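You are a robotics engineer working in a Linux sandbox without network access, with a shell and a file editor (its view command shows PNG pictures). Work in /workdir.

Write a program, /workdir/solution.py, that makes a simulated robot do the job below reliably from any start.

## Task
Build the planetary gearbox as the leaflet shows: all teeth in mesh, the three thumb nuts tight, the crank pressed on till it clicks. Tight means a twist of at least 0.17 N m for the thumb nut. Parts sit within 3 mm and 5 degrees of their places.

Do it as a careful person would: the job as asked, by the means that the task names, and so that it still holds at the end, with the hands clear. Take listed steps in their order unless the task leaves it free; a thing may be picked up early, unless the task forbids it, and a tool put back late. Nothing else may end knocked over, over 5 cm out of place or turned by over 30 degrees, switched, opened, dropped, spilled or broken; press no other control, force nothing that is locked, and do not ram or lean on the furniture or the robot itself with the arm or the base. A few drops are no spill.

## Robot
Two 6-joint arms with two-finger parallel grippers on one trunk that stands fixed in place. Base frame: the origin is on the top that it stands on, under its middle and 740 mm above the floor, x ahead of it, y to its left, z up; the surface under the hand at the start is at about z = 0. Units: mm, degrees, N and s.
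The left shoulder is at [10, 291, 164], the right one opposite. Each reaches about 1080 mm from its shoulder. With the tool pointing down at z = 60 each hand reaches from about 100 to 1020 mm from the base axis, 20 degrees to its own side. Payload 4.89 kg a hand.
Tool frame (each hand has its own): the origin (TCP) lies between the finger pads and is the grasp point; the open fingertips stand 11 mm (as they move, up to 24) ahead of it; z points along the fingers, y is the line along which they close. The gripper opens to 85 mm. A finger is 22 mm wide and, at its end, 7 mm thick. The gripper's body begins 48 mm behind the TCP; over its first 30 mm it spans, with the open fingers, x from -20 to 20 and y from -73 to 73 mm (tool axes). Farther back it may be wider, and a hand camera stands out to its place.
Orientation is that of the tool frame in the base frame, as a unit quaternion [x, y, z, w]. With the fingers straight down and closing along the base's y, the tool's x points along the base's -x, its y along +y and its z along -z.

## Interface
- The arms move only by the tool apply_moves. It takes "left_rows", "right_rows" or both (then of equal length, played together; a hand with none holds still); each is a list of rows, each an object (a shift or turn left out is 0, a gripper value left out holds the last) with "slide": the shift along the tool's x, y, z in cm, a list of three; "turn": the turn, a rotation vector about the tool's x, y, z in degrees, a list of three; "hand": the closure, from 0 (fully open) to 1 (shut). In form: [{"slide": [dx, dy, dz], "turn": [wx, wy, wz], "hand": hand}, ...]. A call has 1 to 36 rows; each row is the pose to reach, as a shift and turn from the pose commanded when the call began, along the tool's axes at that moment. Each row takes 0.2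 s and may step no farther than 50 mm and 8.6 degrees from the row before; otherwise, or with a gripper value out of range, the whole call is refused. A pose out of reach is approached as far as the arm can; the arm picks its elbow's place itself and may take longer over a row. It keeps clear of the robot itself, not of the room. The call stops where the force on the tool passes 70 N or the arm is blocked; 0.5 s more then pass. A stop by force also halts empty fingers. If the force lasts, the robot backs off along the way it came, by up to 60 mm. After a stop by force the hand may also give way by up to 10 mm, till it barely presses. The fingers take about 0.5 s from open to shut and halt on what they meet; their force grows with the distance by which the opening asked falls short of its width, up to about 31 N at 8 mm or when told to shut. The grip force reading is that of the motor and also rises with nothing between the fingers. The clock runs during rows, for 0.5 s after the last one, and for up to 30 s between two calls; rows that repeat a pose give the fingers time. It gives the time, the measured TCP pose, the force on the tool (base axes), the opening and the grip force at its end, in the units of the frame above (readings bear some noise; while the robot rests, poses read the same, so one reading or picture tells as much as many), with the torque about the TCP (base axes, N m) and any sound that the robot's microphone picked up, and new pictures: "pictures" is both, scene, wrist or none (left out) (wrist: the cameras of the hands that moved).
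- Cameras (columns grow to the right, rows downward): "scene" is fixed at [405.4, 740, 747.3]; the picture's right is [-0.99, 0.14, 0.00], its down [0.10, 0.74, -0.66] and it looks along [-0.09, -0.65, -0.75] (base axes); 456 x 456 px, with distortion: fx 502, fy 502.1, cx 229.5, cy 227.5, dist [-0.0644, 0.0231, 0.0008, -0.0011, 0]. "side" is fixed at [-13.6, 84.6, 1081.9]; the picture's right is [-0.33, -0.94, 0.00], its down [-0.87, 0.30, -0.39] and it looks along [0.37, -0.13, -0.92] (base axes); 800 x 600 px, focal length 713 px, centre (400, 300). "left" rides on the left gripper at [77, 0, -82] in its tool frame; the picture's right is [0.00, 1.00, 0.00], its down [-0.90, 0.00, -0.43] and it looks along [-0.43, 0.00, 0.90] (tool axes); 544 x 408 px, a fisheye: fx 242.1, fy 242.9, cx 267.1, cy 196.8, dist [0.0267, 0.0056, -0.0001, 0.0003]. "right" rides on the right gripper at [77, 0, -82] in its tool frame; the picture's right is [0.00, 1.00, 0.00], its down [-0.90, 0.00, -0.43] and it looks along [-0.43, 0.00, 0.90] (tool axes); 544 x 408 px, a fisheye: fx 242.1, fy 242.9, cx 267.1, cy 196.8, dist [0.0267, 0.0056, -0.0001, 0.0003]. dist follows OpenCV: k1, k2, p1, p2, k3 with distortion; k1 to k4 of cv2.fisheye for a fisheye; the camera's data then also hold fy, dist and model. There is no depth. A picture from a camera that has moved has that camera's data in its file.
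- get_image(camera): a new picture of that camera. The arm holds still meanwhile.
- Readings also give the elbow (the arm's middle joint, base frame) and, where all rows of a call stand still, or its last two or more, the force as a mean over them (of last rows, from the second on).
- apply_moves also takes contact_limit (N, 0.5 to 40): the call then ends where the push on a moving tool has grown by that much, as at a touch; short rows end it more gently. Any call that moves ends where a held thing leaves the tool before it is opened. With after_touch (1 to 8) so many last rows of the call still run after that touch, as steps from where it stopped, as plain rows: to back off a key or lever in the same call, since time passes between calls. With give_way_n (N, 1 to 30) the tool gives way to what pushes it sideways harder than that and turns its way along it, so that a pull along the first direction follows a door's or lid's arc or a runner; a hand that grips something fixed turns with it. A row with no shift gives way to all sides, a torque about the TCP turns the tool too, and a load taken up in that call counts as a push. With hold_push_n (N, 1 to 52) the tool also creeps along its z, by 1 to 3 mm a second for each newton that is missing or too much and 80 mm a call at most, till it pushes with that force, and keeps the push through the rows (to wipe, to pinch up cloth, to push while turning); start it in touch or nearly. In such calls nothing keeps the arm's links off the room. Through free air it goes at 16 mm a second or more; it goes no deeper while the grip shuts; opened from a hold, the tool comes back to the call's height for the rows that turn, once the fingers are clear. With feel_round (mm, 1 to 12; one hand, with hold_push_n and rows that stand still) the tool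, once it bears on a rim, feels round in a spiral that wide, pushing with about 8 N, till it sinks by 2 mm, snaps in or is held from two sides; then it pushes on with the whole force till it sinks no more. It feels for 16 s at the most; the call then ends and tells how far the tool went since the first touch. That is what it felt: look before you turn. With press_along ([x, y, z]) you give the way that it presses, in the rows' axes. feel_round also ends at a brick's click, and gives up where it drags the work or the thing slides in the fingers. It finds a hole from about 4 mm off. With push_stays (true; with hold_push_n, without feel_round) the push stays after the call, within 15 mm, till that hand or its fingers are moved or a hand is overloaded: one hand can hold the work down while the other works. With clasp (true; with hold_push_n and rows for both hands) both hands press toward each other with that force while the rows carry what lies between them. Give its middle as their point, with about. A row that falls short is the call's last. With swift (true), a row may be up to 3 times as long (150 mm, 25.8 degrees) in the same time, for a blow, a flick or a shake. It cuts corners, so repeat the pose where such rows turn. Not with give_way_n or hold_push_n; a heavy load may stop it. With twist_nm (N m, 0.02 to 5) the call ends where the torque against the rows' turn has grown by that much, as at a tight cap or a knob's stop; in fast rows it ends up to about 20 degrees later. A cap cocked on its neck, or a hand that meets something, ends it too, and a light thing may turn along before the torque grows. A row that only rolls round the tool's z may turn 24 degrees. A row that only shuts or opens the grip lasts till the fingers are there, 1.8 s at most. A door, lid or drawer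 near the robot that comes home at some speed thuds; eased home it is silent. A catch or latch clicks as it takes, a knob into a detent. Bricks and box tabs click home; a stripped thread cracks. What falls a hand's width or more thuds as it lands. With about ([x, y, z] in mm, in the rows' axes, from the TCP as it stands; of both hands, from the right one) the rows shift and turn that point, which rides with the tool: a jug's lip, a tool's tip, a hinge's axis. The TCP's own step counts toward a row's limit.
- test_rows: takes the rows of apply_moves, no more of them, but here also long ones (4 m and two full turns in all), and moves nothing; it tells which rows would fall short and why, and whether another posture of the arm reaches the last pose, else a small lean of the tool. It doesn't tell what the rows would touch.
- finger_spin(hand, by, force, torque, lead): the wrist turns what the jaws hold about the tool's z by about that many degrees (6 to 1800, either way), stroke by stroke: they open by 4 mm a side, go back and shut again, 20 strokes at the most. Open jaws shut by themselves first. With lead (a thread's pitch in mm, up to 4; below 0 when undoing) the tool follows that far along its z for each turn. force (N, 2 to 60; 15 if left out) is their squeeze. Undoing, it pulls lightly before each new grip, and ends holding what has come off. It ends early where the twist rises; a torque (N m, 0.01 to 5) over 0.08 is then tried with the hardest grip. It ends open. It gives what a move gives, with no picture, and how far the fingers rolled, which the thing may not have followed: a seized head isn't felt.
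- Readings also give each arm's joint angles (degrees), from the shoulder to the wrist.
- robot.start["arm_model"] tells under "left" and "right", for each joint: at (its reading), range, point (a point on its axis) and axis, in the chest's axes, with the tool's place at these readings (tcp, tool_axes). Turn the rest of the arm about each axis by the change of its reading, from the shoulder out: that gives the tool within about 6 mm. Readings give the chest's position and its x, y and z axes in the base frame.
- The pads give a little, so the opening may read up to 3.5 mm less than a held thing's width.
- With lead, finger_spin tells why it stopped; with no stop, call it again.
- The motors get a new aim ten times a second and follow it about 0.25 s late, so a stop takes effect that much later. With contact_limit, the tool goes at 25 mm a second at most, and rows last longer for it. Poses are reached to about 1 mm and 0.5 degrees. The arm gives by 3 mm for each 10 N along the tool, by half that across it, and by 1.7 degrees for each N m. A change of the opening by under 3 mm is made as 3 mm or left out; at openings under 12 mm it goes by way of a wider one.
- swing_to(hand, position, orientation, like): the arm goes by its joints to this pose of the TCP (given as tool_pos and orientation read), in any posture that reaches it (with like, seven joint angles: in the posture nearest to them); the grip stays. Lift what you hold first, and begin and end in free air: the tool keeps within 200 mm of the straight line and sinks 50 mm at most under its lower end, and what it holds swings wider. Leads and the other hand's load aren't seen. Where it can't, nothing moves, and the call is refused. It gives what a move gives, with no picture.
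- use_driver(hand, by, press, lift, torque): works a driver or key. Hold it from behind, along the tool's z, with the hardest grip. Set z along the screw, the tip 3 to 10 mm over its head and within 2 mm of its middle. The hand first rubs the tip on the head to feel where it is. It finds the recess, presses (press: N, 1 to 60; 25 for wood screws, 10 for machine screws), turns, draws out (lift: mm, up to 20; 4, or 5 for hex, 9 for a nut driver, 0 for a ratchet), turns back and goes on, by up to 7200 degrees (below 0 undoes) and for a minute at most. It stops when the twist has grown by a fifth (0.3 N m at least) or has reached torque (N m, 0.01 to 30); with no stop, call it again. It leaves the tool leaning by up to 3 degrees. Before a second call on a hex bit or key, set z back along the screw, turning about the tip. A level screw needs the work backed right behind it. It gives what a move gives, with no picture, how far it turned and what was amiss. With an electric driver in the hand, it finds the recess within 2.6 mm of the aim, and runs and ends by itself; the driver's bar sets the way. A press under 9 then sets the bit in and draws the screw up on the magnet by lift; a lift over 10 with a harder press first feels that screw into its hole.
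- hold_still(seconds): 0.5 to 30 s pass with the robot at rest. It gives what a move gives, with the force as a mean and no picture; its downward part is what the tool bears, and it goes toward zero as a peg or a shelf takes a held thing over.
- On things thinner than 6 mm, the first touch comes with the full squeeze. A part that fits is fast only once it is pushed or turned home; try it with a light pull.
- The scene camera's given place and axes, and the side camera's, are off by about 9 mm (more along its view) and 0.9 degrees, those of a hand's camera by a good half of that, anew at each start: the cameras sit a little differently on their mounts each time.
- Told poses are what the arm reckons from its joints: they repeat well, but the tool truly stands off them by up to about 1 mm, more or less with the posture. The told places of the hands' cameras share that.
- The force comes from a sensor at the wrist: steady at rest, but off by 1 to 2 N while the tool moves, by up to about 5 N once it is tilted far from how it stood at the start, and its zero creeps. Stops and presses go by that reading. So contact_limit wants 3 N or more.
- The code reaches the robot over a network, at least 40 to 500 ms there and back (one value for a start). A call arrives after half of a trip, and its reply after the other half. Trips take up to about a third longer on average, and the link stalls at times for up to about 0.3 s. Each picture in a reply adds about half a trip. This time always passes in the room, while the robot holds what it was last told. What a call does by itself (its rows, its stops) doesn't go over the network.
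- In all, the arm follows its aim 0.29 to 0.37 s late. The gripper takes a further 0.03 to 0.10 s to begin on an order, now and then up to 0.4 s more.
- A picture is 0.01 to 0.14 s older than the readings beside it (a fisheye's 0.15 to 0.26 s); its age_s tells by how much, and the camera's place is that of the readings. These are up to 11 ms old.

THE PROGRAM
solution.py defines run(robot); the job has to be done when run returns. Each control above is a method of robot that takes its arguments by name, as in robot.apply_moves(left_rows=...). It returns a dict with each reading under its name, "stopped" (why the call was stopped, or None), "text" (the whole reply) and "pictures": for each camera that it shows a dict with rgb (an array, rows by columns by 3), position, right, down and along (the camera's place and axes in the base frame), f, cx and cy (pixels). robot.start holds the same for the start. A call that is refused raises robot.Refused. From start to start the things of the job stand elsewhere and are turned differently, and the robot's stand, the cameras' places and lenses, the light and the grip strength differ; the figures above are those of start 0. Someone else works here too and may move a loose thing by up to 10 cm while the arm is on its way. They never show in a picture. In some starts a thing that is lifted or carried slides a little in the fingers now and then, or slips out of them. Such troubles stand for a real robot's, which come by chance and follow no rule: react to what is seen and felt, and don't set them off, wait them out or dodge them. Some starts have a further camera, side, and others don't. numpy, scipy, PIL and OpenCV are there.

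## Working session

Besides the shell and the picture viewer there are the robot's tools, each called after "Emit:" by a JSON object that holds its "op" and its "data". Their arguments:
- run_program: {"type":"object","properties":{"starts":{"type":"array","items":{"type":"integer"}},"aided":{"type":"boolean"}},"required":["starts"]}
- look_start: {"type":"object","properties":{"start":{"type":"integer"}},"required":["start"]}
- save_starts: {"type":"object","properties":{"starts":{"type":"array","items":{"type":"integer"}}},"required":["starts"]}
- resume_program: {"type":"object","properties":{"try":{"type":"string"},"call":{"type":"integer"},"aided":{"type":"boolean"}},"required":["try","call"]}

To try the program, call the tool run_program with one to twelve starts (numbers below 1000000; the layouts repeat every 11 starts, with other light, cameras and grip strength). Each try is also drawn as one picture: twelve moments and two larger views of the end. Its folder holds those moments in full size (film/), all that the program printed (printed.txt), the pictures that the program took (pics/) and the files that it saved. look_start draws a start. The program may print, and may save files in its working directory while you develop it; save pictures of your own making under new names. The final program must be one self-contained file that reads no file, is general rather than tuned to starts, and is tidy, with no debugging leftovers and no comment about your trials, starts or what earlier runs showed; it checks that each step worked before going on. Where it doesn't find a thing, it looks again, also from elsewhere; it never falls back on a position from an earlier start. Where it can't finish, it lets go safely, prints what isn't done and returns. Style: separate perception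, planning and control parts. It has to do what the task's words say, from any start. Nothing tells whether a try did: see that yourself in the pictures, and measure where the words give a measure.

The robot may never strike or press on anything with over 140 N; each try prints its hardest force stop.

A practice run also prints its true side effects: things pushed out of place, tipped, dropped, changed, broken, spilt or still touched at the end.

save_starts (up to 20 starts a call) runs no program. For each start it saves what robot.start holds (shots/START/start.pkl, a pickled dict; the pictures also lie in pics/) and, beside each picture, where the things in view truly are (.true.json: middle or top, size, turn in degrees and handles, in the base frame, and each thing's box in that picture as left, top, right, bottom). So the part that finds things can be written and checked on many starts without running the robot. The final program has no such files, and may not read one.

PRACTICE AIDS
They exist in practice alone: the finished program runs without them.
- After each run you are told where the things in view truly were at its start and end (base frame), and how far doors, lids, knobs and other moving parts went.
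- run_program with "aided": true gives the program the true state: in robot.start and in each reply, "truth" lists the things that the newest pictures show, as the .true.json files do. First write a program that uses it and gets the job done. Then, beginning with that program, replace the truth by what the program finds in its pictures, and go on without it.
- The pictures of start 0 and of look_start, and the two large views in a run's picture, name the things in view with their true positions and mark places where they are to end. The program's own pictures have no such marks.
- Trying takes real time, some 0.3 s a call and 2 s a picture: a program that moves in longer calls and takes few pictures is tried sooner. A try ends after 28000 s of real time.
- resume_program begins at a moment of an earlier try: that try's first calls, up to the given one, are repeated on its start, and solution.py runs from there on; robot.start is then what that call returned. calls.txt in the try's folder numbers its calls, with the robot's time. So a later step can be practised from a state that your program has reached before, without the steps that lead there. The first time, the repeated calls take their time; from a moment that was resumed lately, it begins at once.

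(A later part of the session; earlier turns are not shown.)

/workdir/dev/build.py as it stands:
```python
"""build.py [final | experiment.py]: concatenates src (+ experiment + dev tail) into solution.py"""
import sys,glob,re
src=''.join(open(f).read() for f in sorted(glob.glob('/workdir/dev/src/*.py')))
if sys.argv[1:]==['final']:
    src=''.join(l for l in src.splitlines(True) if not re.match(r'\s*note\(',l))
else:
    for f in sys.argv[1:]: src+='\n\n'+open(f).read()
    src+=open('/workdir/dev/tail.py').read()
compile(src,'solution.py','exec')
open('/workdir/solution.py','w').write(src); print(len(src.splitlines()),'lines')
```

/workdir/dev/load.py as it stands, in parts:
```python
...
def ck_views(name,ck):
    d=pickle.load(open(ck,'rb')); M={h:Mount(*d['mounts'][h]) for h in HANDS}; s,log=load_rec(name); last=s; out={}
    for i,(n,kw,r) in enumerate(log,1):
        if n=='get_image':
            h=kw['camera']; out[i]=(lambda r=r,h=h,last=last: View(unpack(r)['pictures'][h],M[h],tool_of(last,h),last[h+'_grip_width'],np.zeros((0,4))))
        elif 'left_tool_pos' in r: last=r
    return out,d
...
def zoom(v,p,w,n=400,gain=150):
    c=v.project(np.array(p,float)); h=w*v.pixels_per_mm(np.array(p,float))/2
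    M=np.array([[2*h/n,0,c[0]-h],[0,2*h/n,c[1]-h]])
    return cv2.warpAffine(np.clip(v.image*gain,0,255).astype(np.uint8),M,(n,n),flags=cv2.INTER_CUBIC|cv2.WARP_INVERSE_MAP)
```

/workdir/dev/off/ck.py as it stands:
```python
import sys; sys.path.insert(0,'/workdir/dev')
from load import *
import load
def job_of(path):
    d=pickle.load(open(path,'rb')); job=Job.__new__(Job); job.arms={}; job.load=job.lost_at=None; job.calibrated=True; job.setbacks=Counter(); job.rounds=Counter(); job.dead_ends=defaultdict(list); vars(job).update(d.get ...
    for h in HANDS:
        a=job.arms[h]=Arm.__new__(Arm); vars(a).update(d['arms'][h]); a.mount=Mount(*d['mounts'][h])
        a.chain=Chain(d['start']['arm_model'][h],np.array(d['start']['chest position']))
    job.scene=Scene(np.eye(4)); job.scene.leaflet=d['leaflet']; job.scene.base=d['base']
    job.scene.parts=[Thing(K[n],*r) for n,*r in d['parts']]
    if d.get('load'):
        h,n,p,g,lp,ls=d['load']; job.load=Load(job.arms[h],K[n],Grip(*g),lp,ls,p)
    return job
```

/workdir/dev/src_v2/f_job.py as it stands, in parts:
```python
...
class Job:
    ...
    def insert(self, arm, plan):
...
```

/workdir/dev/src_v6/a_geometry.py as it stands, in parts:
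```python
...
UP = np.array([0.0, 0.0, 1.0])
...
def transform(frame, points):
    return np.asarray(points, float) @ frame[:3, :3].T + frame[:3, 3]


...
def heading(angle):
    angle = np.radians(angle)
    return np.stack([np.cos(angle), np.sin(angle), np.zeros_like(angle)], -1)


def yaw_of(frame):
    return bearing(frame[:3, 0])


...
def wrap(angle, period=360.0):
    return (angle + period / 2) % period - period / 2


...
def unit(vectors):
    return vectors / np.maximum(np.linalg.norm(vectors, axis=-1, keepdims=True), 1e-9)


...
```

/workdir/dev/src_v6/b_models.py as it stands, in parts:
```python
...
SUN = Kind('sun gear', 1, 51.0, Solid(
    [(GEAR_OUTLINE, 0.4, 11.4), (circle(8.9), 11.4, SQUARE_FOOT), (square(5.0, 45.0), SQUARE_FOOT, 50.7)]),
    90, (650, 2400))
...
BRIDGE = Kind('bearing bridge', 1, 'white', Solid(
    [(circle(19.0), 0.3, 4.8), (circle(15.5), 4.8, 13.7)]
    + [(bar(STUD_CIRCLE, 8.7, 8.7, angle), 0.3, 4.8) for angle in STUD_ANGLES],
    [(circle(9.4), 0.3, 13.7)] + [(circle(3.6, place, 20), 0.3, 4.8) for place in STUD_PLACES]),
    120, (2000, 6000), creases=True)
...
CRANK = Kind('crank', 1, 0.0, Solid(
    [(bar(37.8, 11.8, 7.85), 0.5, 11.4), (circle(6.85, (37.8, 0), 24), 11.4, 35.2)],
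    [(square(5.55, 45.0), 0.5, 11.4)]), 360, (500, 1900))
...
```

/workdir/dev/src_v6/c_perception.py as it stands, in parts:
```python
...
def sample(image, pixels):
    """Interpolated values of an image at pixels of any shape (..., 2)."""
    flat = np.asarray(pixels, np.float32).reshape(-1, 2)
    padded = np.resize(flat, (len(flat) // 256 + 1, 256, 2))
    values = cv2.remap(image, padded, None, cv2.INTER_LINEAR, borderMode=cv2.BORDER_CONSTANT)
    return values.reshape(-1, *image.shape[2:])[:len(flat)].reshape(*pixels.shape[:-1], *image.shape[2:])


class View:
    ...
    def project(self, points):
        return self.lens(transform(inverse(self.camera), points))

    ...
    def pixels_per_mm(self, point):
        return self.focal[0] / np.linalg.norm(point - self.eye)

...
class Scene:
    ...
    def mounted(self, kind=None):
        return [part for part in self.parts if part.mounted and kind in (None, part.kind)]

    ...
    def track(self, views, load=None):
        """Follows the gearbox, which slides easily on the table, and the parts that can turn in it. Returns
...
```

Emit:
{"op": "run_program", "data": {"starts": [132,133,134,135,136,137,138,139]}}

```text
start 132: the program ran to its end; ended at 2375 s after 880 calls; force stops 0; side effects: none; picture: runs/024_start132/film.png
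truly, at the start (base frame, mm): gearbox base middle [270.0, -40.0, 29.0], turned -129.0 degrees; ring gear middle [228.0, 211.0, 10.0], turned -87.0 degrees; planet carrier middle [278.0, 391.0, 14.0], turned 121.0 degrees; planet gear middle [364.0, 120.0, 12.0], turned 125.0 degrees; planet gear middle [458.0, -52.0, 12.0], turned 120.0 degrees; planet gear middle [425.0, 222.0, 12.0], turned -76.0 degrees; sun gear middle [483.0, 331.0, 26.0], turned 122.0 degrees; spacer middle [277.0, -308.0, 8.0], turned -152.0 degrees; spacer middle [439.0, -453.0, 8.0], turned -97.0 degrees; spacer middle [230.0, -285.0, 8.0], turned -114.0 degrees; bearing bridge middle [374.0, -323.0, 7.0], turned 96.0 degrees; thumb nut middle [457.0, 53.0, 7.0], turned 112.0 degrees; thumb nut middle [235.0, -406.0, 7.0], turned 118.0 degrees; thumb nut middle [453.0, -155.0, 7.0], turned -26.0 degrees; crank middle [197.0, -214.0, 10.0], turned -153.0 degrees; gearbox leaflet middle [624.0, -52.0, 133.0], turned -86.0 degrees
truly, at the end (base frame, mm): gearbox base middle [272.0, -41.0, 29.0], turned -129.0 degrees; ring gear middle [277.0, -46.0, 20.0], turned -129.0 degrees; planet carrier middle [266.0, -35.0, 24.0], turned -131.0 degrees; planet gear middle [306.0, -30.0, 30.0], turned 114.0 degrees; planet gear middle [265.0, -76.0, 30.0], turned 116.0 degrees; planet gear middle [245.0, -18.0, 30.0], turned -64.0 degrees; sun gear middle [272.0, -41.0, 44.0], turned 117.0 degrees; spacer middle [208.0, -65.0, 37.0], turned -123.0 degrees; spacer middle [283.0, 27.0, 37.0], turned -98.0 degrees; spacer middle [326.0, -85.0, 37.0], turned -97.0 degrees; bearing bridge middle [256.0, -47.0, 52.0], turned 112.0 degrees; thumb nut middle [283.0, 27.0, 56.0], turned 93.0 degrees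; thumb nut middle [208.0, -66.0, 56.0], turned 3.0 degrees; thumb nut middle [326.0, -85.0, 56.0], turned -32.0 degrees; crank middle [287.0, -33.0, 78.0], turned 28.0 degrees
drops at [1, 5, 6, 12]
DROP (1, 0) planet carrier [334.  68. 116.] from gearbox 125
Setback: let fall.
Setback: the planet carrier is not where it was.
DROP (5, 0) sun gear [474. 216.  65.] from gearbox 327
Setback: let fall.
DROP (6, 0) spacer [ 298. -240.   90.] from gearbox 202
Setback: let fall.
Setback: the spacer has slid in the fingers.
Setback: the spacer has slid in the fingers.
Setback: the spacer has slid in the fingers.
DROP (12, 2) thumb nut [281. -58. 109.] from gearbox 18
Setback: let fall.
The gearbox is built.
calls 880 real 1658 cpu 246

start 133: the program ran to its end; ended at 1362 s after 647 calls; force stops 0; side effects: none; picture: runs/024_start133/film.png
truly, at the start (base frame, mm): gearbox base middle [297.0, 93.0, 29.0], turned -81.0 degrees; ring gear middle [318.0, 296.0, 10.0], turned -87.0 degrees; planet carrier middle [259.0, 439.0, 14.0], turned -177.0 degrees; planet gear middle [443.0, 202.0, 12.0], turned -74.0 degrees; planet gear middle [397.0, 573.0, 12.0], turned -151.0 degrees; planet gear middle [474.0, 449.0, 12.0], turned -26.0 degrees; sun gear middle [97.0, 139.0, 26.0], turned -119.0 degrees; spacer middle [168.0, 9.0, 8.0], turned -35.0 degrees; spacer middle [193.0, -33.0, 8.0], turned -40.0 degrees; spacer middle [205.0, -280.0, 8.0], turned -159.0 degrees; bearing bridge middle [395.0, -122.0, 7.0], turned 23.0 degrees; thumb nut middle [241.0, -171.0, 7.0], turned 52.0 degrees; thumb nut middle [349.0, -310.0, 7.0], turned -73.0 degrees; thumb nut middle [464.0, 138.0, 7.0], turned -150.0 degrees; crank middle [380.0, -391.0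, 10.0], turned 157.0 degrees; gearbox leaflet middle [634.0, 70.0, 133.0], turned -90.0 degrees
truly, at the end (base frame, mm): gearbox base middle [297.0, 93.0, 29.0], turned -81.0 degrees; ring gear middle [294.0, 98.0, 20.0], turned 40.0 degrees; planet carrier middle [289.0, 91.0, 24.0], turned -79.0 degrees; planet gear middle [310.0, 127.0, 30.0], turned -82.0 degrees; planet gear middle [263.0, 86.0, 30.0], turned -141.0 degrees; planet gear middle [321.0, 66.0, 30.0], turned -50.0 degrees; sun gear middle [297.0, 93.0, 44.0], turned -122.0 degrees; spacer middle [273.0, 28.0, 38.0], turned -35.0 degrees; spacer middle [254.0, 31.0, 18.0], turned -58.0 degrees; spacer middle [279.0, -260.0, 8.0], turned -160.0 degrees; bearing bridge middle [395.0, -122.0, 7.0], turned 23.0 degrees; thumb nut middle [241.0, -171.0, 7.0], turned 52.0 degrees; thumb nut middle [349.0, -310.0, 7.0], turned -73.0 degrees; thumb nut middle [464.0, 138.0, 7.0], turned -150.0 degrees; crank middle [380.0, -391.0, 10.0], turned 157.0 degrees
drops at [0, 1, 3, 7, 10, 11, 12]
DROP (0, 0) ring gear [368. 166. 101.] from gearbox 100
Setback: let fall.
DROP (1, 0) planet carrier [319.  69.  86.] from gearbox 33
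Setback: let fall.
DROP (3, 0) planet gear [453. 176.  76.] from gearbox 175
Setback: let fall.
DROP (7, 0) spacer [286.  80.  88.] from gearbox 18
Setback: let fall.
Setback: a spacer is nowhere to be seen.
Setback: there is no way to bring the spacer to its seat.
Setback: there is no way to bring the spacer to its seat.
Setback: there is no way to bring the spacer to its seat.
Setback: there is no way to bring the spacer to its seat.
Setback: there is no way to bring the spacer to its seat.
Setback: there is no way to bring the spacer to its seat.
Setback: there is no way to bring the spacer to its seat.
Setback: there is no way to bring the spacer to its seat.
Not done: mount a spacer, mount a spacer, mount a bearing bridge, mount a thumb nut, mount a thumb nut, mount a thumb nut, mount a crank
calls 647 real 963 cpu 253

start 134: the program ran to its end; ended at 2015 s after 926 calls; force stops 0; side effects: none; picture: runs/024_start134/film.png
truly, at the start (base frame, mm): gearbox base middle [286.0, 29.0, 29.0], turned 96.0 degrees; ring gear middle [229.0, 219.0, 10.0], turned 94.0 degrees; planet carrier middle [395.0, 258.0, 14.0], turned 64.0 degrees; planet gear middle [239.0, 347.0, 12.0], turned -83.0 degrees; planet gear middle [382.0, -108.0, 12.0], turned -96.0 degrees; planet gear middle [87.0, 159.0, 12.0], turned 147.0 degrees; sun gear middle [360.0, 459.0, 26.0], turned -45.0 degrees; spacer middle [334.0, -128.0, 8.0], turned 94.0 degrees; spacer middle [432.0, 37.0, 8.0], turned 136.0 degrees; spacer middle [228.0, -397.0, 8.0], turned -13.0 degrees; bearing bridge middle [306.0, -238.0, 7.0], turned 89.0 degrees; thumb nut middle [123.0, -194.0, 7.0], turned -144.0 degrees; thumb nut middle [441.0, 136.0, 7.0], turned -61.0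 degrees; thumb nut middle [152.0, 16.0, 7.0], turned -47.0 degrees; crank middle [452.0, -340.0, 10.0], turned -29.0 degrees; gearbox leaflet middle [594.0, -2.0, 133.0], turned -90.0 degrees
truly, at the end (base frame, mm): gearbox base middle [284.0, 32.0, 29.0], turned 91.0 degrees; ring gear middle [278.0, 32.0, 20.0], turned 91.0 degrees; planet carrier middle [293.0, 33.0, 24.0], turned 95.0 degrees; planet gear middle [320.0, 36.0, 30.0], turned -99.0 degrees; planet gear middle [270.0, 0.0, 30.0], turned -69.0 degrees; planet gear middle [263.0, 62.0, 30.0], turned 140.0 degrees; sun gear middle [284.0, 32.0, 44.0], turned -52.0 degrees; spacer middle [216.0, 32.0, 37.0], turned 90.0 degrees; spacer middle [319.0, -27.0, 37.0], turned 132.0 degrees; spacer middle [318.0, 93.0, 37.0], turned 11.0 degrees; bearing bridge middle [267.0, 32.0, 52.0], turned 91.0 degrees; thumb nut middle [319.0, -27.0, 56.0], turned -59.0 degrees; thumb nut middle [318.0, 93.0, 56.0], turned -102.0 degrees; thumb nut middle [215.0, 32.0, 56.0], turned -50.0 degrees; crank middle [295.0, 19.0, 78.0], turned -48.0 degrees
drops at [1, 2, 5, 9, 13]
Setback: the ring gear is not where it was.
DROP (1, 0) planet carrier [384. 213.  90.] from gearbox 208
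Setback: let fall.
DROP (2, 0) planet gear [336.  11.  75.] from gearbox 52
Setback: let fall.
DROP (5, 0) sun gear [404. 361.  74.] from gearbox 352
Setback: let fall.
DROP (9, 0) bearing bridge [ 347. -136.  100.] from gearbox 177
Setback: let fall.
Setback: the bearing bridge has slid in the fingers.
DROP (13, 3) crank [ 444. -161.  101.] from gearbox 251
Setback: let fall.
Setback: the crank has slid in the fingers.
Setback: the crank does not go down onto its seat.
The gearbox is built.
calls 926 real 1769 cpu 263

start 135: the program ran to its end; ended at 2068 s after 882 calls; force stops 0; side effects: none; picture: runs/024_start135/film.png
truly, at the start (base frame, mm): gearbox base middle [315.0, -33.0, 29.0], turned -89.0 degrees; ring gear middle [137.0, 168.0, 10.0], turned 164.0 degrees; planet carrier middle [222.0, 475.0, 14.0], turned 86.0 degrees; planet gear middle [406.0, 149.0, 12.0], turned 2.0 degrees; planet gear middle [451.0, 79.0, 12.0], turned 80.0 degrees; planet gear middle [322.0, 253.0, 12.0], turned 174.0 degrees; sun gear middle [245.0, 322.0, 26.0], turned -156.0 degrees; spacer middle [473.0, -400.0, 8.0], turned -125.0 degrees; spacer middle [187.0, -13.0, 8.0], turned 15.0 degrees; spacer middle [464.0, -102.0, 8.0], turned -171.0 degrees; bearing bridge middle [380.0, -289.0, 7.0], turned -4.0 degrees; thumb nut middle [237.0, -280.0, 7.0], turned -30.0 degrees; thumb nut middle [104.0, -214.0, 7.0], turned -133.0 degrees; thumb nut middle [176.0, -157.0, 7.0], turned 162.0 degrees; crank middle [259.0, -421.0, 10.0], turned 150.0 degrees; gearbox leaflet middle [614.0, -36.0, 133.0], turned -90.0 degrees
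truly, at the end (base frame, mm): gearbox base middle [312.0, -33.0, 29.0], turned -91.0 degrees; ring gear middle [308.0, -40.0, 20.0], turned 149.0 degrees; planet carrier middle [316.0, -42.0, 24.0], turned 27.0 degrees; planet gear middle [276.0, -32.0, 30.0], turned 2.0 degrees; planet gear middle [331.0, -3.0, 30.0], turned 62.0 degrees; planet gear middle [329.0, -66.0, 30.0], turned 152.0 degrees; sun gear middle [311.0, -34.0, 44.0], turned -172.0 degrees; spacer middle [277.0, -93.0, 37.0], turned -123.0 degrees; spacer middle [278.0, 26.0, 37.0], turned 14.0 degrees; spacer middle [380.0, -34.0, 37.0], turned 170.0 degrees; bearing bridge middle [302.0, -18.0, 52.0], turned 29.0 degrees; thumb nut middle [381.0, -34.0, 56.0], turned 30.0 degrees; thumb nut middle [278.0, 27.0, 56.0], turned -81.0 degrees; thumb nut middle [277.0, -93.0, 56.0], turned -178.0 degrees; crank middle [328.0, -31.0, 78.0], turned 9.0 degrees
drops at [0, 1, 2, 5, 7, 8, 9, 10]
DROP (0, 0) ring gear [372.  30.  84.] from gearbox 85
Setback: let fall.
DROP (1, 0) planet carrier [320. 440.  45.] from gearbox 474
Setback: let fall.
DROP (2, 0) planet gear [438.  52.  74.] from gearbox 151
Setback: let fall.
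DROP (5, 0) sun gear [313. 284.  90.] from gearbox 318
Setback: let fall.
Setback: the spacer has slid in the fingers.
DROP (7, 0) spacer [413. -53.  85.] from gearbox 100
Setback: let fall.
DROP (8, 0) spacer [ 457. -272.   86.] from gearbox 278
Setback: let fall.
Setback: the spacer has slid in the fingers.
DROP (9, 0) bearing bridge [355. -92. 100.] from gearbox 71
Setback: let fall.
DROP (10, 0) thumb nut [266. -92. 109.] from gearbox 76
Setback: let fall.
The gearbox is built.
calls 882 real 1657 cpu 284

start 136: the program ran to its end; ended at 2898 s after 1188 calls; force stops 0; side effects: none; picture: runs/024_start136/film.png
truly, at the start (base frame, mm): gearbox base middle [207.0, -31.0, 29.0], turned 177.0 degrees; ring gear middle [94.0, 180.0, 10.0], turned -42.0 degrees; planet carrier middle [182.0, 520.0, 14.0], turned -103.0 degrees; planet gear middle [375.0, -86.0, 12.0], turned 158.0 degrees; planet gear middle [385.0, 118.0, 12.0], turned -60.0 degrees; planet gear middle [490.0, 498.0, 12.0], turned -35.0 degrees; sun gear middle [200.0, 382.0, 26.0], turned -93.0 degrees; spacer middle [400.0, -28.0, 8.0], turned -3.0 degrees; spacer middle [421.0, -190.0, 8.0], turned -180.0 degrees; spacer middle [366.0, -253.0, 8.0], turned -128.0 degrees; bearing bridge middle [343.0, -357.0, 7.0], turned -92.0 degrees; thumb nut middle [216.0, -334.0, 7.0], turned 98.0 degrees; thumb nut middle [302.0, -154.0, 7.0], turned 158.0 degrees; thumb nut middle [195.0, -268.0, 7.0], turned -162.0 degrees; crank middle [294.0, -237.0, 10.0], turned -93.0 degrees; gearbox leaflet middle [571.0, 73.0, 133.0], turned -93.0 degrees
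truly, at the end (base frame, mm): gearbox base middle [205.0, -31.0, 29.0], turned 175.0 degrees; ring gear middle [211.0, -29.0, 20.0], turned -65.0 degrees; planet carrier middle [196.0, -35.0, 24.0], turned -63.0 degrees; planet gear middle [235.0, -51.0, 30.0], turned 140.0 degrees; planet gear middle [206.0, 5.0, 30.0], turned -70.0 degrees; planet gear middle [173.0, -48.0, 30.0], turned -40.0 degrees; sun gear middle [205.0, -31.0, 44.0], turned -69.0 degrees; spacer middle [268.0, -2.0, 37.0], turned -7.0 degrees; spacer middle [198.0, -100.0, 37.0], turned 175.0 degrees; spacer middle [148.0, 9.0, 37.0], turned 110.0 degrees; bearing bridge middle [220.0, -25.0, 52.0], turned -65.0 degrees; thumb nut middle [148.0, 8.0, 56.0], turned 53.0 degrees; thumb nut middle [198.0, -100.0, 56.0], turned -100.0 degrees; thumb nut middle [267.0, -3.0, 56.0], turned -56.0 degrees; crank middle [189.0, -37.0, 78.0], turned -159.0 degrees
drops at [2, 3, 5, 6, 7, 8, 11, 13]
DROP (3, 0) planet gear [362.  97.  74.] from gearbox 201
Setback: let fall.
DROP (5, 0) sun gear [227. 371.  65.] from gearbox 403
Setback: let fall.
Setback: the sun gear has slid in the fingers.
Setback: a part slipped out of the left hand.
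Setback: the sun gear has slid in the fingers.
DROP (6, 0) spacer [301. -57.  85.] from gearbox 98
Setback: let fall.
DROP (7, 0) spacer [ 398. -167.   86.] from gearbox 234
Setback: let fall.
DROP (8, 0) spacer [294. -56.  93.] from gearbox 91
Setback: let fall.
Setback: the bearing bridge has slid in the fingers.
DROP (11, 1) thumb nut [ 235. -151.  111.] from gearbox 122
Setback: let fall.
Setback: a part slipped out of the right hand.
Setback: the thumb nut has slid in the fingers.
DROP (13, 3) crank [ 327. -249.   61.] from gearbox 251
Setback: let fall.
Setback: the crank does not go down onto its seat.
The gearbox is built.
calls 1188 real 2062 cpu 313

start 137: the program ran to its end; ended at 2421 s after 971 calls; force stops 0; side effects: none; picture: runs/024_start137/film.png
truly, at the start (base frame, mm): gearbox base middle [386.0, -71.0, 29.0], turned 122.0 degrees; ring gear middle [351.0, 331.0, 10.0], turned -91.0 degrees; planet carrier middle [103.0, 177.0, 14.0], turned -132.0 degrees; planet gear middle [464.0, 391.0, 12.0], turned 165.0 degrees; planet gear middle [468.0, 205.0, 12.0], turned -173.0 degrees; planet gear middle [221.0, 463.0, 12.0], turned 58.0 degrees; sun gear middle [411.0, 134.0, 26.0], turned -35.0 degrees; spacer middle [195.0, -263.0, 8.0], turned 12.0 degrees; spacer middle [249.0, 222.0, 8.0], turned 19.0 degrees; spacer middle [250.0, -191.0, 8.0], turned -93.0 degrees; bearing bridge middle [404.0, -318.0, 7.0], turned -79.0 degrees; thumb nut middle [227.0, -55.0, 7.0], turned -50.0 degrees; thumb nut middle [160.0, -28.0, 7.0], turned -167.0 degrees; thumb nut middle [234.0, 113.0, 7.0], turned 171.0 degrees; crank middle [140.0, -207.0, 10.0], turned 28.0 degrees; gearbox leaflet middle [634.0, 70.0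, 133.0], turned -90.0 degrees
truly, at the end (base frame, mm): gearbox base middle [386.0, -72.0, 29.0], turned 122.0 degrees; ring gear middle [391.0, -75.0, 20.0], turned -118.0 degrees; planet carrier middle [378.0, -68.0, 24.0], turned -117.0 degrees; planet gear middle [354.0, -56.0, 30.0], turned 148.0 degrees; planet gear middle [416.0, -52.0, 30.0], turned 150.0 degrees; planet gear middle [388.0, -108.0, 30.0], turned 58.0 degrees; sun gear middle [386.0, -72.0, 44.0], turned -35.0 degrees; spacer middle [446.0, -105.0, 37.0], turned 12.0 degrees; spacer middle [384.0, -3.0, 37.0], turned 22.0 degrees; spacer middle [327.0, -109.0, 37.0], turned -94.0 degrees; bearing bridge middle [401.0, -80.0, 52.0], turned -118.0 degrees; thumb nut middle [328.0, -109.0, 56.0], turned -77.0 degrees; thumb nut middle [384.0, -4.0, 56.0], turned 160.0 degrees; thumb nut middle [447.0, -105.0, 56.0], turned 138.0 degrees; crank middle [400.0, -81.0, 78.0], turned -33.0 degrees
drops at [0, 1, 2, 3, 4, 7, 8]
DROP (0, 0) ring gear [454. -31. 112.] from gearbox 79
Setback: let fall.
DROP (1, 0) planet carrier [ 387. -104.   86.] from gearbox 33
Setback: let fall.
DROP (2, 0) planet gear [478. 179.  77.] from gearbox 267
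Setback: let fall.
DROP (3, 0) planet gear [498. 271.  81.] from gearbox 360
Setback: let fall.
DROP (4, 0) planet gear [340. 440.  73.] from gearbox 513
Setback: let fall.
Setback: the spacer has slid in the fingers.
DROP (7, 0) spacer [ 448. -167.   95.] from gearbox 114
Setback: let fall.
Setback: the spacer has slid in the fingers.
Setback: the spacer has slid in the fingers.
DROP (8, 0) spacer [358. 129. 121.] from gearbox 203
Setback: let fall.
Setback: the bearing bridge is not where it was.
The gearbox is built.
calls 971 real 1832 cpu 279

start 138: the program ran to its end; ended at 2299 s after 946 calls; force stops 0; side effects: none; picture: runs/024_start138/film.png
truly, at the start (base frame, mm): gearbox base middle [276.0, 0.0, 29.0], turned -79.0 degrees; ring gear middle [329.0, 190.0, 10.0], turned -91.0 degrees; planet carrier middle [543.0, 327.0, 14.0], turned -92.0 degrees; planet gear middle [447.0, 141.0, 12.0], turned 99.0 degrees; planet gear middle [490.0, 408.0, 12.0], turned 177.0 degrees; planet gear middle [206.0, 167.0, 12.0], turned 3.0 degrees; sun gear middle [139.0, 118.0, 26.0], turned 171.0 degrees; spacer middle [429.0, -234.0, 8.0], turned -4.0 degrees; spacer middle [244.0, -127.0, 8.0], turned 141.0 degrees; spacer middle [120.0, -139.0, 8.0], turned -7.0 degrees; bearing bridge middle [381.0, -357.0, 7.0], turned -72.0 degrees; thumb nut middle [313.0, -169.0, 7.0], turned -113.0 degrees; thumb nut middle [449.0, -45.0, 7.0], turned -118.0 degrees; thumb nut middle [401.0, -140.0, 7.0], turned 125.0 degrees; crank middle [245.0, -285.0, 10.0], turned -121.0 degrees; gearbox leaflet middle [616.0, 10.0, 133.0], turned -83.0 degrees
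truly, at the end (base frame, mm): gearbox base middle [274.0, -1.0, 29.0], turned -80.0 degrees; ring gear middle [281.0, 0.0, 20.0], turned -79.0 degrees; planet carrier middle [266.0, -3.0, 24.0], turned -78.0 degrees; planet gear middle [298.0, -28.0, 30.0], turned 69.0 degrees; planet gear middle [239.0, -8.0, 30.0], turned -139.0 degrees; planet gear middle [286.0, 34.0, 30.0], turned 9.0 degrees; sun gear middle [274.0, 0.0, 44.0], turned 176.0 degrees; spacer middle [342.0, 12.0, 37.0], turned 6.0 degrees; spacer middle [251.0, -66.0, 37.0], turned 140.0 degrees; spacer middle [230.0, 51.0, 37.0], turned -6.0 degrees; bearing bridge middle [292.0, 2.0, 52.0], turned -80.0 degrees; thumb nut middle [251.0, -66.0, 56.0], turned -25.0 degrees; thumb nut middle [342.0, 12.0, 56.0], turned -61.0 degrees; thumb nut middle [230.0, 52.0, 56.0], turned 152.0 degrees; crank middle [291.0, -1.0, 78.0], turned -4.0 degrees
drops at [0, 1, 3, 4, 8, 9, 13]
DROP (0, 0) ring gear [352. -19.  89.] from gearbox 79
Setback: let fall.
Setback: the ring gear is not where it was.
DROP (1, 0) planet carrier [297. -24. 191.] from gearbox 32
Setback: let fall.
DROP (3, 0) planet gear [389.  -2.  76.] from gearbox 114
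Setback: let fall.
DROP (4, 0) planet gear [296.  21.  64.] from gearbox 30
Setback: let fall.
Setback: the spacer has slid in the fingers.
DROP (8, 0) spacer [420. -82.  88.] from gearbox 167
Setback: let fall.
DROP (9, 0) bearing bridge [ 392. -156.  108.] from gearbox 197
Setback: let fall.
Setback: a part slipped out of the right hand.
DROP (13, 3) crank [ 288. -285.   47.] from gearbox 285
Setback: let fall.
The gearbox is built.
calls 946 real 1787 cpu 275

start 139: the program ran to its end; ended at 2000 s after 847 calls; force stops 0; side effects: none; picture: runs/024_start139/film.png
truly, at the start (base frame, mm): gearbox base middle [225.0, -78.0, 29.0], turned 25.0 degrees; ring gear middle [372.0, 151.0, 10.0], turned -88.0 degrees; planet carrier middle [551.0, 256.0, 14.0], turned 153.0 degrees; planet gear middle [505.0, 367.0, 12.0], turned 150.0 degrees; planet gear middle [386.0, -117.0, 12.0], turned 95.0 degrees; planet gear middle [359.0, 294.0, 12.0], turned -78.0 degrees; sun gear middle [201.0, 250.0, 26.0], turned 30.0 degrees; spacer middle [348.0, -300.0, 8.0], turned 71.0 degrees; spacer middle [228.0, -330.0, 8.0], turned -178.0 degrees; spacer middle [220.0, -385.0, 8.0], turned 20.0 degrees; bearing bridge middle [437.0, -422.0, 7.0], turned 123.0 degrees; thumb nut middle [438.0, -235.0, 7.0], turned 154.0 degrees; thumb nut middle [388.0, -36.0, 7.0], turned -105.0 degrees; thumb nut middle [292.0, -402.0, 7.0], turned 51.0 degrees; crank middle [178.0, -294.0, 10.0], turned 93.0 degrees; gearbox leaflet middle [640.0, -109.0, 133.0], turned -90.0 degrees
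truly, at the end (base frame, mm): gearbox base middle [224.0, -81.0, 29.0], turned 22.0 degrees; ring gear middle [231.0, -82.0, 20.0], turned -98.0 degrees; planet carrier middle [230.0, -73.0, 24.0], turned 145.0 degrees; planet gear middle [188.0, -77.0, 30.0], turned 169.0 degrees; planet gear middle [239.0, -113.0, 30.0], turned 78.0 degrees; planet gear middle [246.0, -51.0, 30.0], turned -73.0 degrees; sun gear middle [224.0, -80.0, 44.0], turned 44.0 degrees; spacer middle [293.0, -90.0, 37.0], turned 68.0 degrees; spacer middle [182.0, -135.0, 37.0], turned -105.0 degrees; spacer middle [198.0, -17.0, 37.0], turned 45.0 degrees; bearing bridge middle [214.0, -94.0, 52.0], turned 142.0 degrees; thumb nut middle [181.0, -135.0, 56.0], turned 162.0 degrees; thumb nut middle [292.0, -90.0, 56.0], turned -132.0 degrees; thumb nut middle [198.0, -17.0, 56.0], turned 65.0 degrees; crank middle [236.0, -93.0, 78.0], turned -47.0 degrees
drops at [1, 2, 4, 6, 9, 12, 13]
DROP (1, 0) planet carrier [547. 249.  86.] from gearbox 458
Setback: let fall.
DROP (4, 0) planet gear [312. -26.  75.] from gearbox 100
Setback: let fall.
DROP (6, 0) spacer [ 270. -267.   87.] from gearbox 194
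Setback: let fall.
Setback: the spacer is not where it was.
DROP (9, 0) bearing bridge [ 339. -131.   94.] from gearbox 126
Setback: let fall.
DROP (12, 2) thumb nut [ 363. -174.  113.] from gearbox 166
Setback: let fall.
DROP (13, 3) crank [ 240. -325.   78.] from gearbox 245
Setback: let fall.
The gearbox is built.
calls 847 real 1731 cpu 272
```

```bash
cd /workdir; python dev/build.py; for f in runs/02[234]_start*/trace.txt; do awk -v n=${f:5:12} '/gripped/{g=$0} /in hand/{h=$0} /^[0-9]+ get_image/{p=$1} /SETBACK.*(slid|does not sit)/{sub(/.*SETBACK the /,""); sub(/ has slid.*| does not.*/,""); sub(/.*in hand/,"",h); sub(/.*gripped/,"",g); print n, p, $0, "|", g, "|", h}' $f; done | sed -E 's/ +/ /g' | cut -c1-190
```

```text
2401 lines
022_start110 362 bearing bridge | 31.6 31.0 seen [-0.31 -0.33 -0.72] [ 0.09 -0.9 -0.24] 0.7 454 apart 0.74 | [ 0.18 -0.08 3.41] [ 1.35 0.5 -1.11] 0.62 416 apart 2.14
022_start112 166 planet gear | 0.0 20.0 seen [0. 0. 0.] [0. 0. 0.] 0.0 0 apart 0.0 | [ 0.49 0.36 -0.85] [-0.01 0.66 -1. ] 0.77 71 apart 0.44
022_start113 167 planet gear | 0.0 20.0 seen [0. 0. 0.] [0. 0. 0.] 0.0 0 apart 0.0 | [-0.02 0.12 0.22] [-0.09 0.12 -0.37] 0.7 66 apart 0.17
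022_start116 102 planet carrier | 20.1 20.0 seen [-0.18 0.09 0.27] [ 0.16 -0.14 0.06] 0.99 216 apart 0.12 | [-0.35 -0.09 2.63] [ 0.24 -4.32 -0.08] 0.86 186 apart 1.17
022_start118 466 thumb nut | 22.8 23.5 seen [-0.78 -0.01 0.29] [0.03 0.11 0.02] 1.0 54 apart 0.46 | [ 0.55 -0.06 1.33] [-0.07 0.99 0.01] 0.89 49 apart 1.14
022_start119 329 spacer | 14.4 15.0 seen [-0.33 0.11 -0.15] [-0. 0.12 0. ] 1.0 23 apart 0.38 | [4.17 0.33 0.02] [-0. 1.16 0. ] 0.57 13 apart 3.33
022_start120 632 crank | 23.9 24.0 seen [ 2.2 0.02 -4.88] [ 0.16 -4.25 -1.41] 0.73 48 apart 2.41 | [-0.21 0.1 0.24] [-0.01 1.14 -0.01] 1.0 55 apart 0.21
023_start122 81 ring gear | 12.0 12.0 seen [0.05 0.05 0.09] [ 0.06 -0.26 0.15] 0.8 716 apart 0.22 | [ 1.58 -0.04 0.27] [ 0.15 0.74 -1.35] 0.74 657 apart 1.87
023_start125 80 ring gear | 11.9 12.0 seen [-0.3 0.02 -0.32] [-0.27 -0.05 -0.11] 0.76 652 apart 0.42 | [-0.94 0.05 0.9 ] [ 0.23 -0.82 -2. ] 0.9 781 apart 2.17
023_start128 542 thumb nut | 22.9 23.5 seen [-0.31 -0.12 0.15] [-0.04 -0.56 0.01] 1.0 52 apart 0.16 | [ 0.33 -0.07 2.54] [ 0.02 1.58 -0.02] 1.0 54 apart 1.58
023_start129 377 bearing bridge | 32.0 31.0 seen [-0.38 -0.02 -0.27] [0.35 0.45 0.07] 0.67 266 apart 0.45 | [ 0.5 -0.45 2.94] [0.73 4.51 0.26] 0.56 258 apart 2.1
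023_start131 284 spacer | 14.8 15.0 seen [ 0.21 0.06 -0.06] [-0.01 1. 0. ] 1.0 25 apart 0.11 | [ 1.58 -1.16 1.53] [ 0.09 -0.81 -0. ] 0.56 14 apart 2.56
024_start132 437 spacer | 14.8 15.0 seen [ 0.3 0.1 -0.18] [ 0.01 0.53 -0. ] 1.0 24 apart 0.14 | [-3.33 0.16 5.04] [ -0.03 -12.83 -0.01] 0.75 18 apart 1.53
024_start132 490 spacer | 15.1 15.0 seen [ 0.33 0.1 -0.42] [ 0.02 0.68 -0. ] 1.0 25 apart 0.12 | [-3.07 -0.74 4.75] [ -0.02 -11.63 -0. ] 0.71 17 apart 1.61
024_start132 519 spacer | 14.8 15.0 seen [-3.3 0.09 4.96] [ -0.01 -13.11 -0. ] 0.88 21 apart 1.52 | [ 2.51 0.09 -4.78] [0.01 7.83 0.01] 1.0 24 apart 1.53
024_start134 536 bearing bridge | 31.4 31.0 seen [-0.12 -0.03 -0.12] [-0. 1.17 0.09] 0.69 319 apart 0.29 | [-0.04 -0.15 -3.9 ] [-0.07 -0.5 0.13] 0.55 229 apart 2.28
024_start134 815 crank | 24.0 24.0 seen [-0.53 -0.03 0.66] [ 1.14 -1.47 1.01] 0.81 115 apart 0.72 | [ 0.85 -0.02 -1.37] [-0.06 1.27 -4.08] 0.76 97 apart 1.88
024_start135 422 spacer | 14.3 15.0 seen [-3.96 -0.31 5.32] [ 0.03 -12.89 0.01] 0.91 21 apart 1.5 | [ 2.42 0.16 -4.55] [0.01 6.63 0.01] 1.0 21 apart 1.61
024_start135 491 spacer | 14.3 15.0 seen [-4.78 -0.2 5.45] [ 0.07 -15.12 0.04] 0.9 19 apart 1.41 | [ 2.79 0.1 -4.94] [0.01 7.64 0.01] 1.0 21 apart 1.68
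024_start136 319 sun gear | 17.7 18.0 seen [-0.63 -0.71 -0.56] [ 0.07 -0.9 0.12] 0.84 103 apart 0.95 | [0.4 0.05 3.26] [-0.34 -1.69 3.07] 0.77 93 apart 2.52
024_start136 379 sun gear | 17.7 18.0 seen [-0.13 -0.49 -0.77] [ 0.61 -1.18 0.03] 0.76 84 apart 0.45 | [0.63 0.01 4.55] [-0.64 0.45 -2.77] 0.79 100 apart 2.88
024_start136 619 bearing bridge | 31.7 31.0 seen [ 0.02 0.25 -0.54] [ 0.46 -0.31 0.16] 0.74 395 apart 0.42 | [-0. -0.11 -0.38] [0.08 1.7 5.25] 0.61 312 apart 3.03
024_start136 923 thumb nut | 22.9 23.5 seen [-0.35 -0.01 0.06] [ 0.01 -0.27 -0.03] 1.0 54 apart 0.23 | [ 0.28 -0.03 2.86] [0.01 0.39 0.03] 1.0 53 apart 1.83
024_start137 459 spacer | 14.8 15.0 seen [-0.2 0.07 -0.53] [-0. 0.07 0. ] 1.0 23 apart 0.5 | [ 4.83 0.81 -1.24] [-0.01 1.57 -0. ] 0.68 15 apart 3.23
024_start137 566 spacer | 14.8 15.0 seen [-3.64 0.62 4.98] [ 0.04 -15.17 0.01] 0.92 22 apart 1.81 | [ 2.67 -0.46 -4.69] [-0.04 8.34 -0.04] 0.83 19 apart 1.67
024_start137 595 spacer | 14.4 15.0 seen [ 0.08 -0.04 -0.49] [0. 0.42 0. ] 1.0 21 apart 0.28 | [-3.75 0.48 4.98] [ -0.02 -12.61 -0.01] 0.91 20 apart 1.43
024_start138 495 spacer | 14.3 15.0 seen [-3.51 -0.34 4.93] [ 0.01 -9.68 0.01] 0.87 20 apart 1.35 | [ 1.68 0.32 -5.48] [-0.01 5.56 -0.01] 1.0 23 apart 2.72
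```

```bash
cd /workdir && for s in 134 136; do grep -B32 "SETBACK the crank does not go" runs/024_start$s/trace.txt | grep "#" | grep -v "teeth" | cut -c1-150; grep "square" runs/024_start$s/trace.txt | tr '\n' ' ' | sed 's/np.int64//g'; echo; done
```

```text
   # in hand [ 0.38  0.04 -0.48] [ 0.5   0.13 -0.69] 0.86 115 apart 0.23
   #     ring gear [284.69  33.67   9.77] yaw 91.35 tilt 0.00 0.81 754 moved [ 0.04  0.29 -0.23]
   # in hand [ 0.35 -0.05 -0.23] [ 0.09  0.73 -0.23] 0.87 114 apart 0.2
   #     ring gear [284.5   33.54   9.88] yaw 91.33 tilt 0.00 0.81 1347 moved [-0.19 -0.13 -0.12]
   # stopped at 69.05 [0.3  0.39]
   # stopped at 68.15 [ 0.2  -0.41]
   # stopped at 69.75 [-0.29 -0.56]
   # stopped at 69.55 [-0.66 -0.95]
   # stopped at 68.85 [0.07 0.13]
   # stopped at 69.05 [-0.35  0.76]
   # SETBACK the crank does not go down onto its seat checkpoint 868 
   # square [(13), (27), (28)]    # square [(2), (4), (5)]    # square [(6), (3), (5)]    # square [(24), (27), (12)]    # square [(32), (15), (17)] 
   # in hand [ 0.63 -0.12 -0.49] [-0.86  0.6   0.45] 0.89 139 apart 0.25
   #     ring gear [203.9  -30.41   9.96] yaw 55.22 tilt 0.00 0.75 700 moved [-0.04  0.13 -0.04]
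   # in hand [ 0.17 -0.01 -0.03] [ 0.04  0.34 -0.44] 0.82 123 apart 0.21
   #     ring gear [203.85 -30.47  10.12] yaw 55.26 tilt 0.00 0.73 1231 moved [-0.06 -0.05  0.12]
   # stopped at 69.37 [-0.07  0.19]
   # stopped at 67.87 [-0.04 -0.55]
   # stopped at 67.67 [0.19 0.13]
   # stopped at 67.17 [ 0.18 -1.67]
   # stopped at 69.17 [0.16 0.12]
   # stopped at 68.57 [ 1.64 -0.74]
   # SETBACK the crank does not go down onto its seat checkpoint 1122 
   # square [(16), (25), (11)]    # square [(2), (5), (1)]    # square [(5), (1), (0)]    # square [(4), (3), (1)]    # square [(15), (17), (22)] 
```

```bash
cd /workdir && for f in runs/02[234]_start*/trace.txt; do echo -n "${f:5:12} "; grep "# square" $f | tail -2 | sed 's/np.int64//g; s/[()#]//g; s/square//' | tr -d '\n' | tr -s ' '; awk '/===== \(13, 3\)/{n=0;s=""} /stopped at/{s=s" "$4} END{print " |" s}' $f; done; grep -n -B12 "# square" runs/024_start134/trace.txt | grep "get_image\|square" | cut -c1-60 | tail -12
```

```text
022_start110  [22, 25, 17] [6, 9, 11] | 60.52
022_start111  | 9.94 10.08 17.94 17.97 17.86 29.57 29.57 17.77 29.7 29.72 30.42 59.51 44.83 55.77
022_start112  [26, 20, 19] [0, 0, 0] | 60.54
022_start113  [25, 16, 38] [4, 3, 3] | 60.74
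022_start114  [9, 5, 6] [7, 9, 7] | 69.49 68.39 68.39 68.29 69.79 60.09
022_start115  [4, 2, 2] [2, 1, 2] | 69.04 69.34 67.74 60.64
022_start116  [1, 1, 0] [2, 2, 2] | 69.42 69.23 68.82 68.83 69.12 60.42
022_start117  [30, 20, 16] [5, 5, 7] | 69.39 68.99 67.19 60.49
022_start118  [30, 26, 20] [6, 7, 9] | 69.42 68.43 60.62
022_start119  | 9.91 9.91 18.07 17.82 17.98 17.78 30.0 29.55 29.97 44.82 55.95 55.87
022_start120  [7, 4, 4] [24, 19, 15] | 67.25 60.85
023_start121  [19, 21, 13] [7, 5, 4] | 69.52 69.02 69.42 69.22 69.22 60.62
023_start122  [22, 29, 18] [1, 2, 0] | 69.6 69.61 69.0 69.0 61.1
023_start123  [31, 13, 16] [4, 6, 4] | 69.27 69.07 69.07 68.77 67.77 60.48
023_start124  [37, 26, 16] [3, 3, 2] | 60.78
023_start125  [5, 3, 2] [7, 3, 6] | 61.0
023_start126  [6, 10, 12] [11, 6, 7] | 69.52 68.82 61.11
023_start127  [0, 2, 0] [1, 2, 3] | 61.12
023_start128  [35, 18, 17] [0, 2, 1] | 69.06 68.66 69.16 68.76 67.26 59.96
023_start129  [23, 26, 19] [1, 1, 1] | 69.35 68.55 69.25 68.25 66.55 59.65
023_start130  [9, 4, 5] [9, 7, 10] | 69.25 68.85 60.95
023_start131  [3, 4, 6] [4, 2, 4] | 69.38 68.98 60.68
024_start132  [13, 27, 25] [1, 1, 0] | 61.07
024_start133  | 10.1 9.84 18.18 17.7 17.94 18.36 30.17
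024_start134  [24, 27, 12] [32, 15, 17] | 67.79 60.89
024_start135  [25, 12, 25] [3, 3, 5] | 60.94
024_start136  [4, 3, 1] [15, 17, 22] | 69.4 68.9 69.2 69.09 61.19
024_start137  [4, 4, 4] [3, 4, 3] | 69.54 69.13 68.74 68.84 62.24
024_start138  [6, 3, 0] [4, 6, 1] | 69.22 69.12 68.92 68.92 67.62 60.93
024_start139  [4, 2, 2] [2, 2, 2] | 69.54 69.34 68.94 68.54 67.04 60.24
1237-796 get_image {'camera': 'right'}  
1243-799 get_image {'camera': 'right'}  
1246-802 get_image {'camera': 'right'}  
1249:   # square [np.int64(6), np.int64(3), np.int64(5)]
1286-831 get_image {'camera': 'right'}  
1292-834 get_image {'camera': 'right'}  
1295-837 get_image {'camera': 'right'}  
1298:   # square [np.int64(24), np.int64(27), np.int64(12)]
1365-885 get_image {'camera': 'right'}  
1371-888 get_image {'camera': 'right'}  
1374-891 get_image {'camera': 'right'}  
1377:   # square [np.int64(32), np.int64(15), np.int64(17)]
```

```bash
cd /workdir && cat > dev/off/sq_data.py <<'EOF'
import sys,re; sys.path.insert(0,'/workdir/dev/off')
from ck import *
import load
load.note=lambda *a:None
data=[]
for run in sorted(glob.glob('/workdir/runs/02[234]_start*')):
    name=run.split('/')[-1]; cks=sorted(int(re.findall(r'ck(\d+)',f)[0]) for f in glob.glob(run+'/ck*.pkl'))
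    pics=[]; sq=[]
    for l in open(run+'/trace.txt'):
        m=re.match(r'(\d+) get_image',l)
        if m: pics.append(int(m[1]))
        if '# square' in l: sq.append(pics[-2:])
    if not sq: continue
    V,_=ck_views(name,f'{run}/ck{cks[-1]}.pkl'); end=job_of(f'{run}/ck{cks[-1]}.pkl').scene
    for p in sq:
        sc=job_of(f'{run}/ck{max(c for c in cks if c<p[0])}.pkl').scene; views=[V[k]() for k in p]; sc.track(views)
        data.append((name,p,views,sc.mounted(SUN)[0].pose,sc.mounted(BRIDGE)[0].pose,yaw_of(end.mounted(CRANK)[0].pose)))
pickle.dump(data,open('/tmp/sq.pkl','wb'))
ims=[]
for name,p,views,sun,bridge,crank in data[0:40:4]:
    end=transform(sun,(0,0,45.0)); ims.append(np.vstack([zoom(v,end,40,150) for v in views]))
    print(name,p,round(yaw_of(sun)%90),round(crank%90),[round(v.pixels_per_mm(end),2) for v in views],[round(float(np.degrees(np.arccos(unit(v.eye-end)[2])))) for v in views],[v.project(end).round() for v in views],views[0].opening)
cv2.imwrite('/workdir/dev/v/sq.png',np.hstack(ims)[...,::-1]); print(len(data))
EOF
python dev/off/sq_data.py
```

```text
022_start110 [548, 551] 17 17 [np.float64(1.71), np.float64(1.7)] [30, 30] [array([259., 215.]), array([261., 215.])] 36.0
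022_start113 [572, 575] 44 15 [np.float64(1.96), np.float64(1.95)] [30, 30] [array([265., 216.]), array([264., 217.])] 34.8
022_start114 [713, 716] 74 80 [np.float64(1.78), np.float64(1.77)] [16, 16] [array([268., 154.]), array([269., 155.])] 26.2
022_start116 [445, 448] 29 2 [np.float64(1.79), np.float64(1.78)] [28, 28] [array([258., 206.]), array([258., 205.])] 35.6
022_start117 [538, 541] 37 41 [np.float64(1.7), np.float64(1.71)] [15, 15] [array([260., 150.]), array([259., 152.])] 25.6
022_start120 [589, 592] 47 19 [np.float64(1.79), np.float64(1.79)] [14, 14] [array([262., 145.]), array([263., 144.])] 24.5
023_start121 [540, 543] 58 28 [np.float64(1.78), np.float64(1.78)] [16, 16] [array([259., 157.]), array([259., 157.])] 26.5
023_start123 [518, 521] 37 42 [np.float64(1.82), np.float64(1.83)] [14, 14] [array([254., 147.]), array([255., 148.])] 25.5
023_start125 [600, 603] 16 17 [np.float64(1.94), np.float64(1.94)] [14, 14] [array([262., 148.]), array([262., 148.])] 24.3
023_start126 [529, 532] 13 47 [np.float64(1.71), np.float64(1.71)] [17, 16] [array([274., 158.]), array([275., 157.])] 26.4
75
```

View /workdir/dev/v/sq.png

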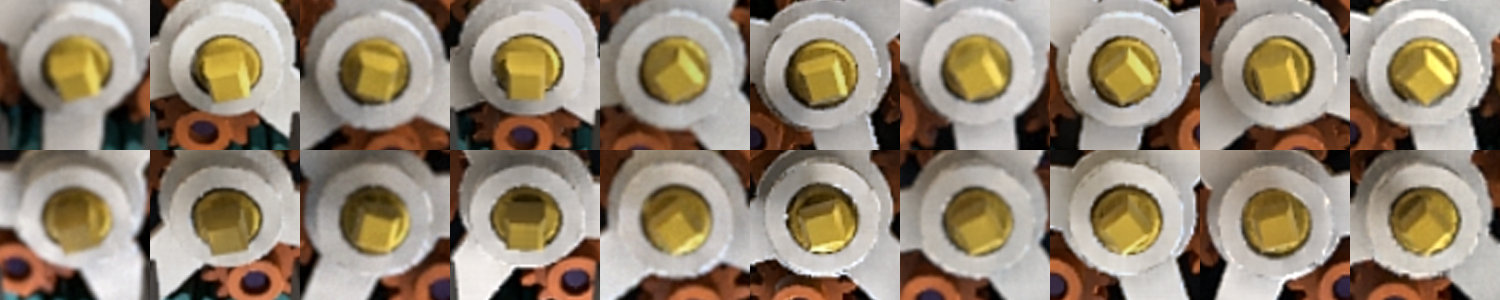

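```bash
cd /workdir && cat > dev/off/sq.py <<'EOF'
import sys,re; sys.path.insert(0,'/workdir/dev/off')
from ck import *
data=pickle.load(open('/tmp/sq.pkl','rb'))
def scan(sun,views,half=5.0,top=50.7,d=0.6,power=0.5,R=1.5,walls=True):
    turns=np.arange(0.,90.,2.)
    shifts=np.array(list(itertools.product(np.arange(-R,R+.01,0.5),np.arange(-R,R+.01,0.5),[0.])))
    along=np.linspace(-4,4,7)
    total=0
    for v in views:
        sc=[]
        for t in turns:
            out=heading(yaw_of(sun)+t+45.+90*np.arange(4))[:,None]; side=heading(yaw_of(sun)+t+135.+90*np.arange(4))[:,None]
            rim=sun[:3,3]+top*UP+half*out+along[:,None]*side+shifts[:,None,None]
            a,b=(sample(v.image,v.project(rim+s*out)) for s in (-d,d))
            sc.append((np.linalg.norm(np.median(a-b,2),axis=-1)**power).sum(1).max())
        total=total+np.array(sc)
    return turns,total
if __name__=='__main__':
  for kw in [{},dict(power=1),dict(power=.3),dict(d=0.9),dict(R=1.0)]:
    E=[];M=[]
    for name,p,views,sun,bridge,crank in data:
        turns,s=scan(sun,views,**kw); b=turns[s.argmax()]
        E.append(wrap(yaw_of(sun)+b-crank,90)); M.append(s.max()/s[np.abs(wrap(turns-b,90))>15].max())
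    E=np.array(E);M=np.array(M)
    print(kw,np.percentile(np.abs(E),[50,75,90,100]),(np.abs(E)>12).sum(),np.percentile(M,[0,10,50]))
    if not kw: print(E.round().astype(int))
EOF
python dev/off/sq.py
```

```text
{} [ 4.03  6.48 13.34 35.17] 9 [1.   1.04 1.11]
[  2  -4   8   6   1  -1  -4   0   0  -6  -2   4  -7  -5   5  -8 -10   3  -3   3  -1  -3   1  -2  -6   2  -2  -8  -4   4   0  -6  -7  -5  -8  -6  -2 -13   3   1  -5   1
 -20  -4  -4  -2   0   8  -4   0  -3   5 -25 -35 -31 -23 -13   2  -9   2  -6  -4  -6  -4 -10  -4  -4 -18   0  -4   0 -15  -3  -5  -1]
{'power': 1} [ 4.7   6.89 12.54 33.17] 8 [1.01 1.06 1.18]
{'power': 0.3} [ 4.03  6.48 13.34 33.16] 9 [1.   1.02 1.07]
{'d': 0.9} [ 5.34  8.39 13.14 31.16] 10 [1.   1.03 1.07]
{'R': 1.0} [ 3.9   6.84 11.21 37.16] 7 [1.   1.05 1.12]
```

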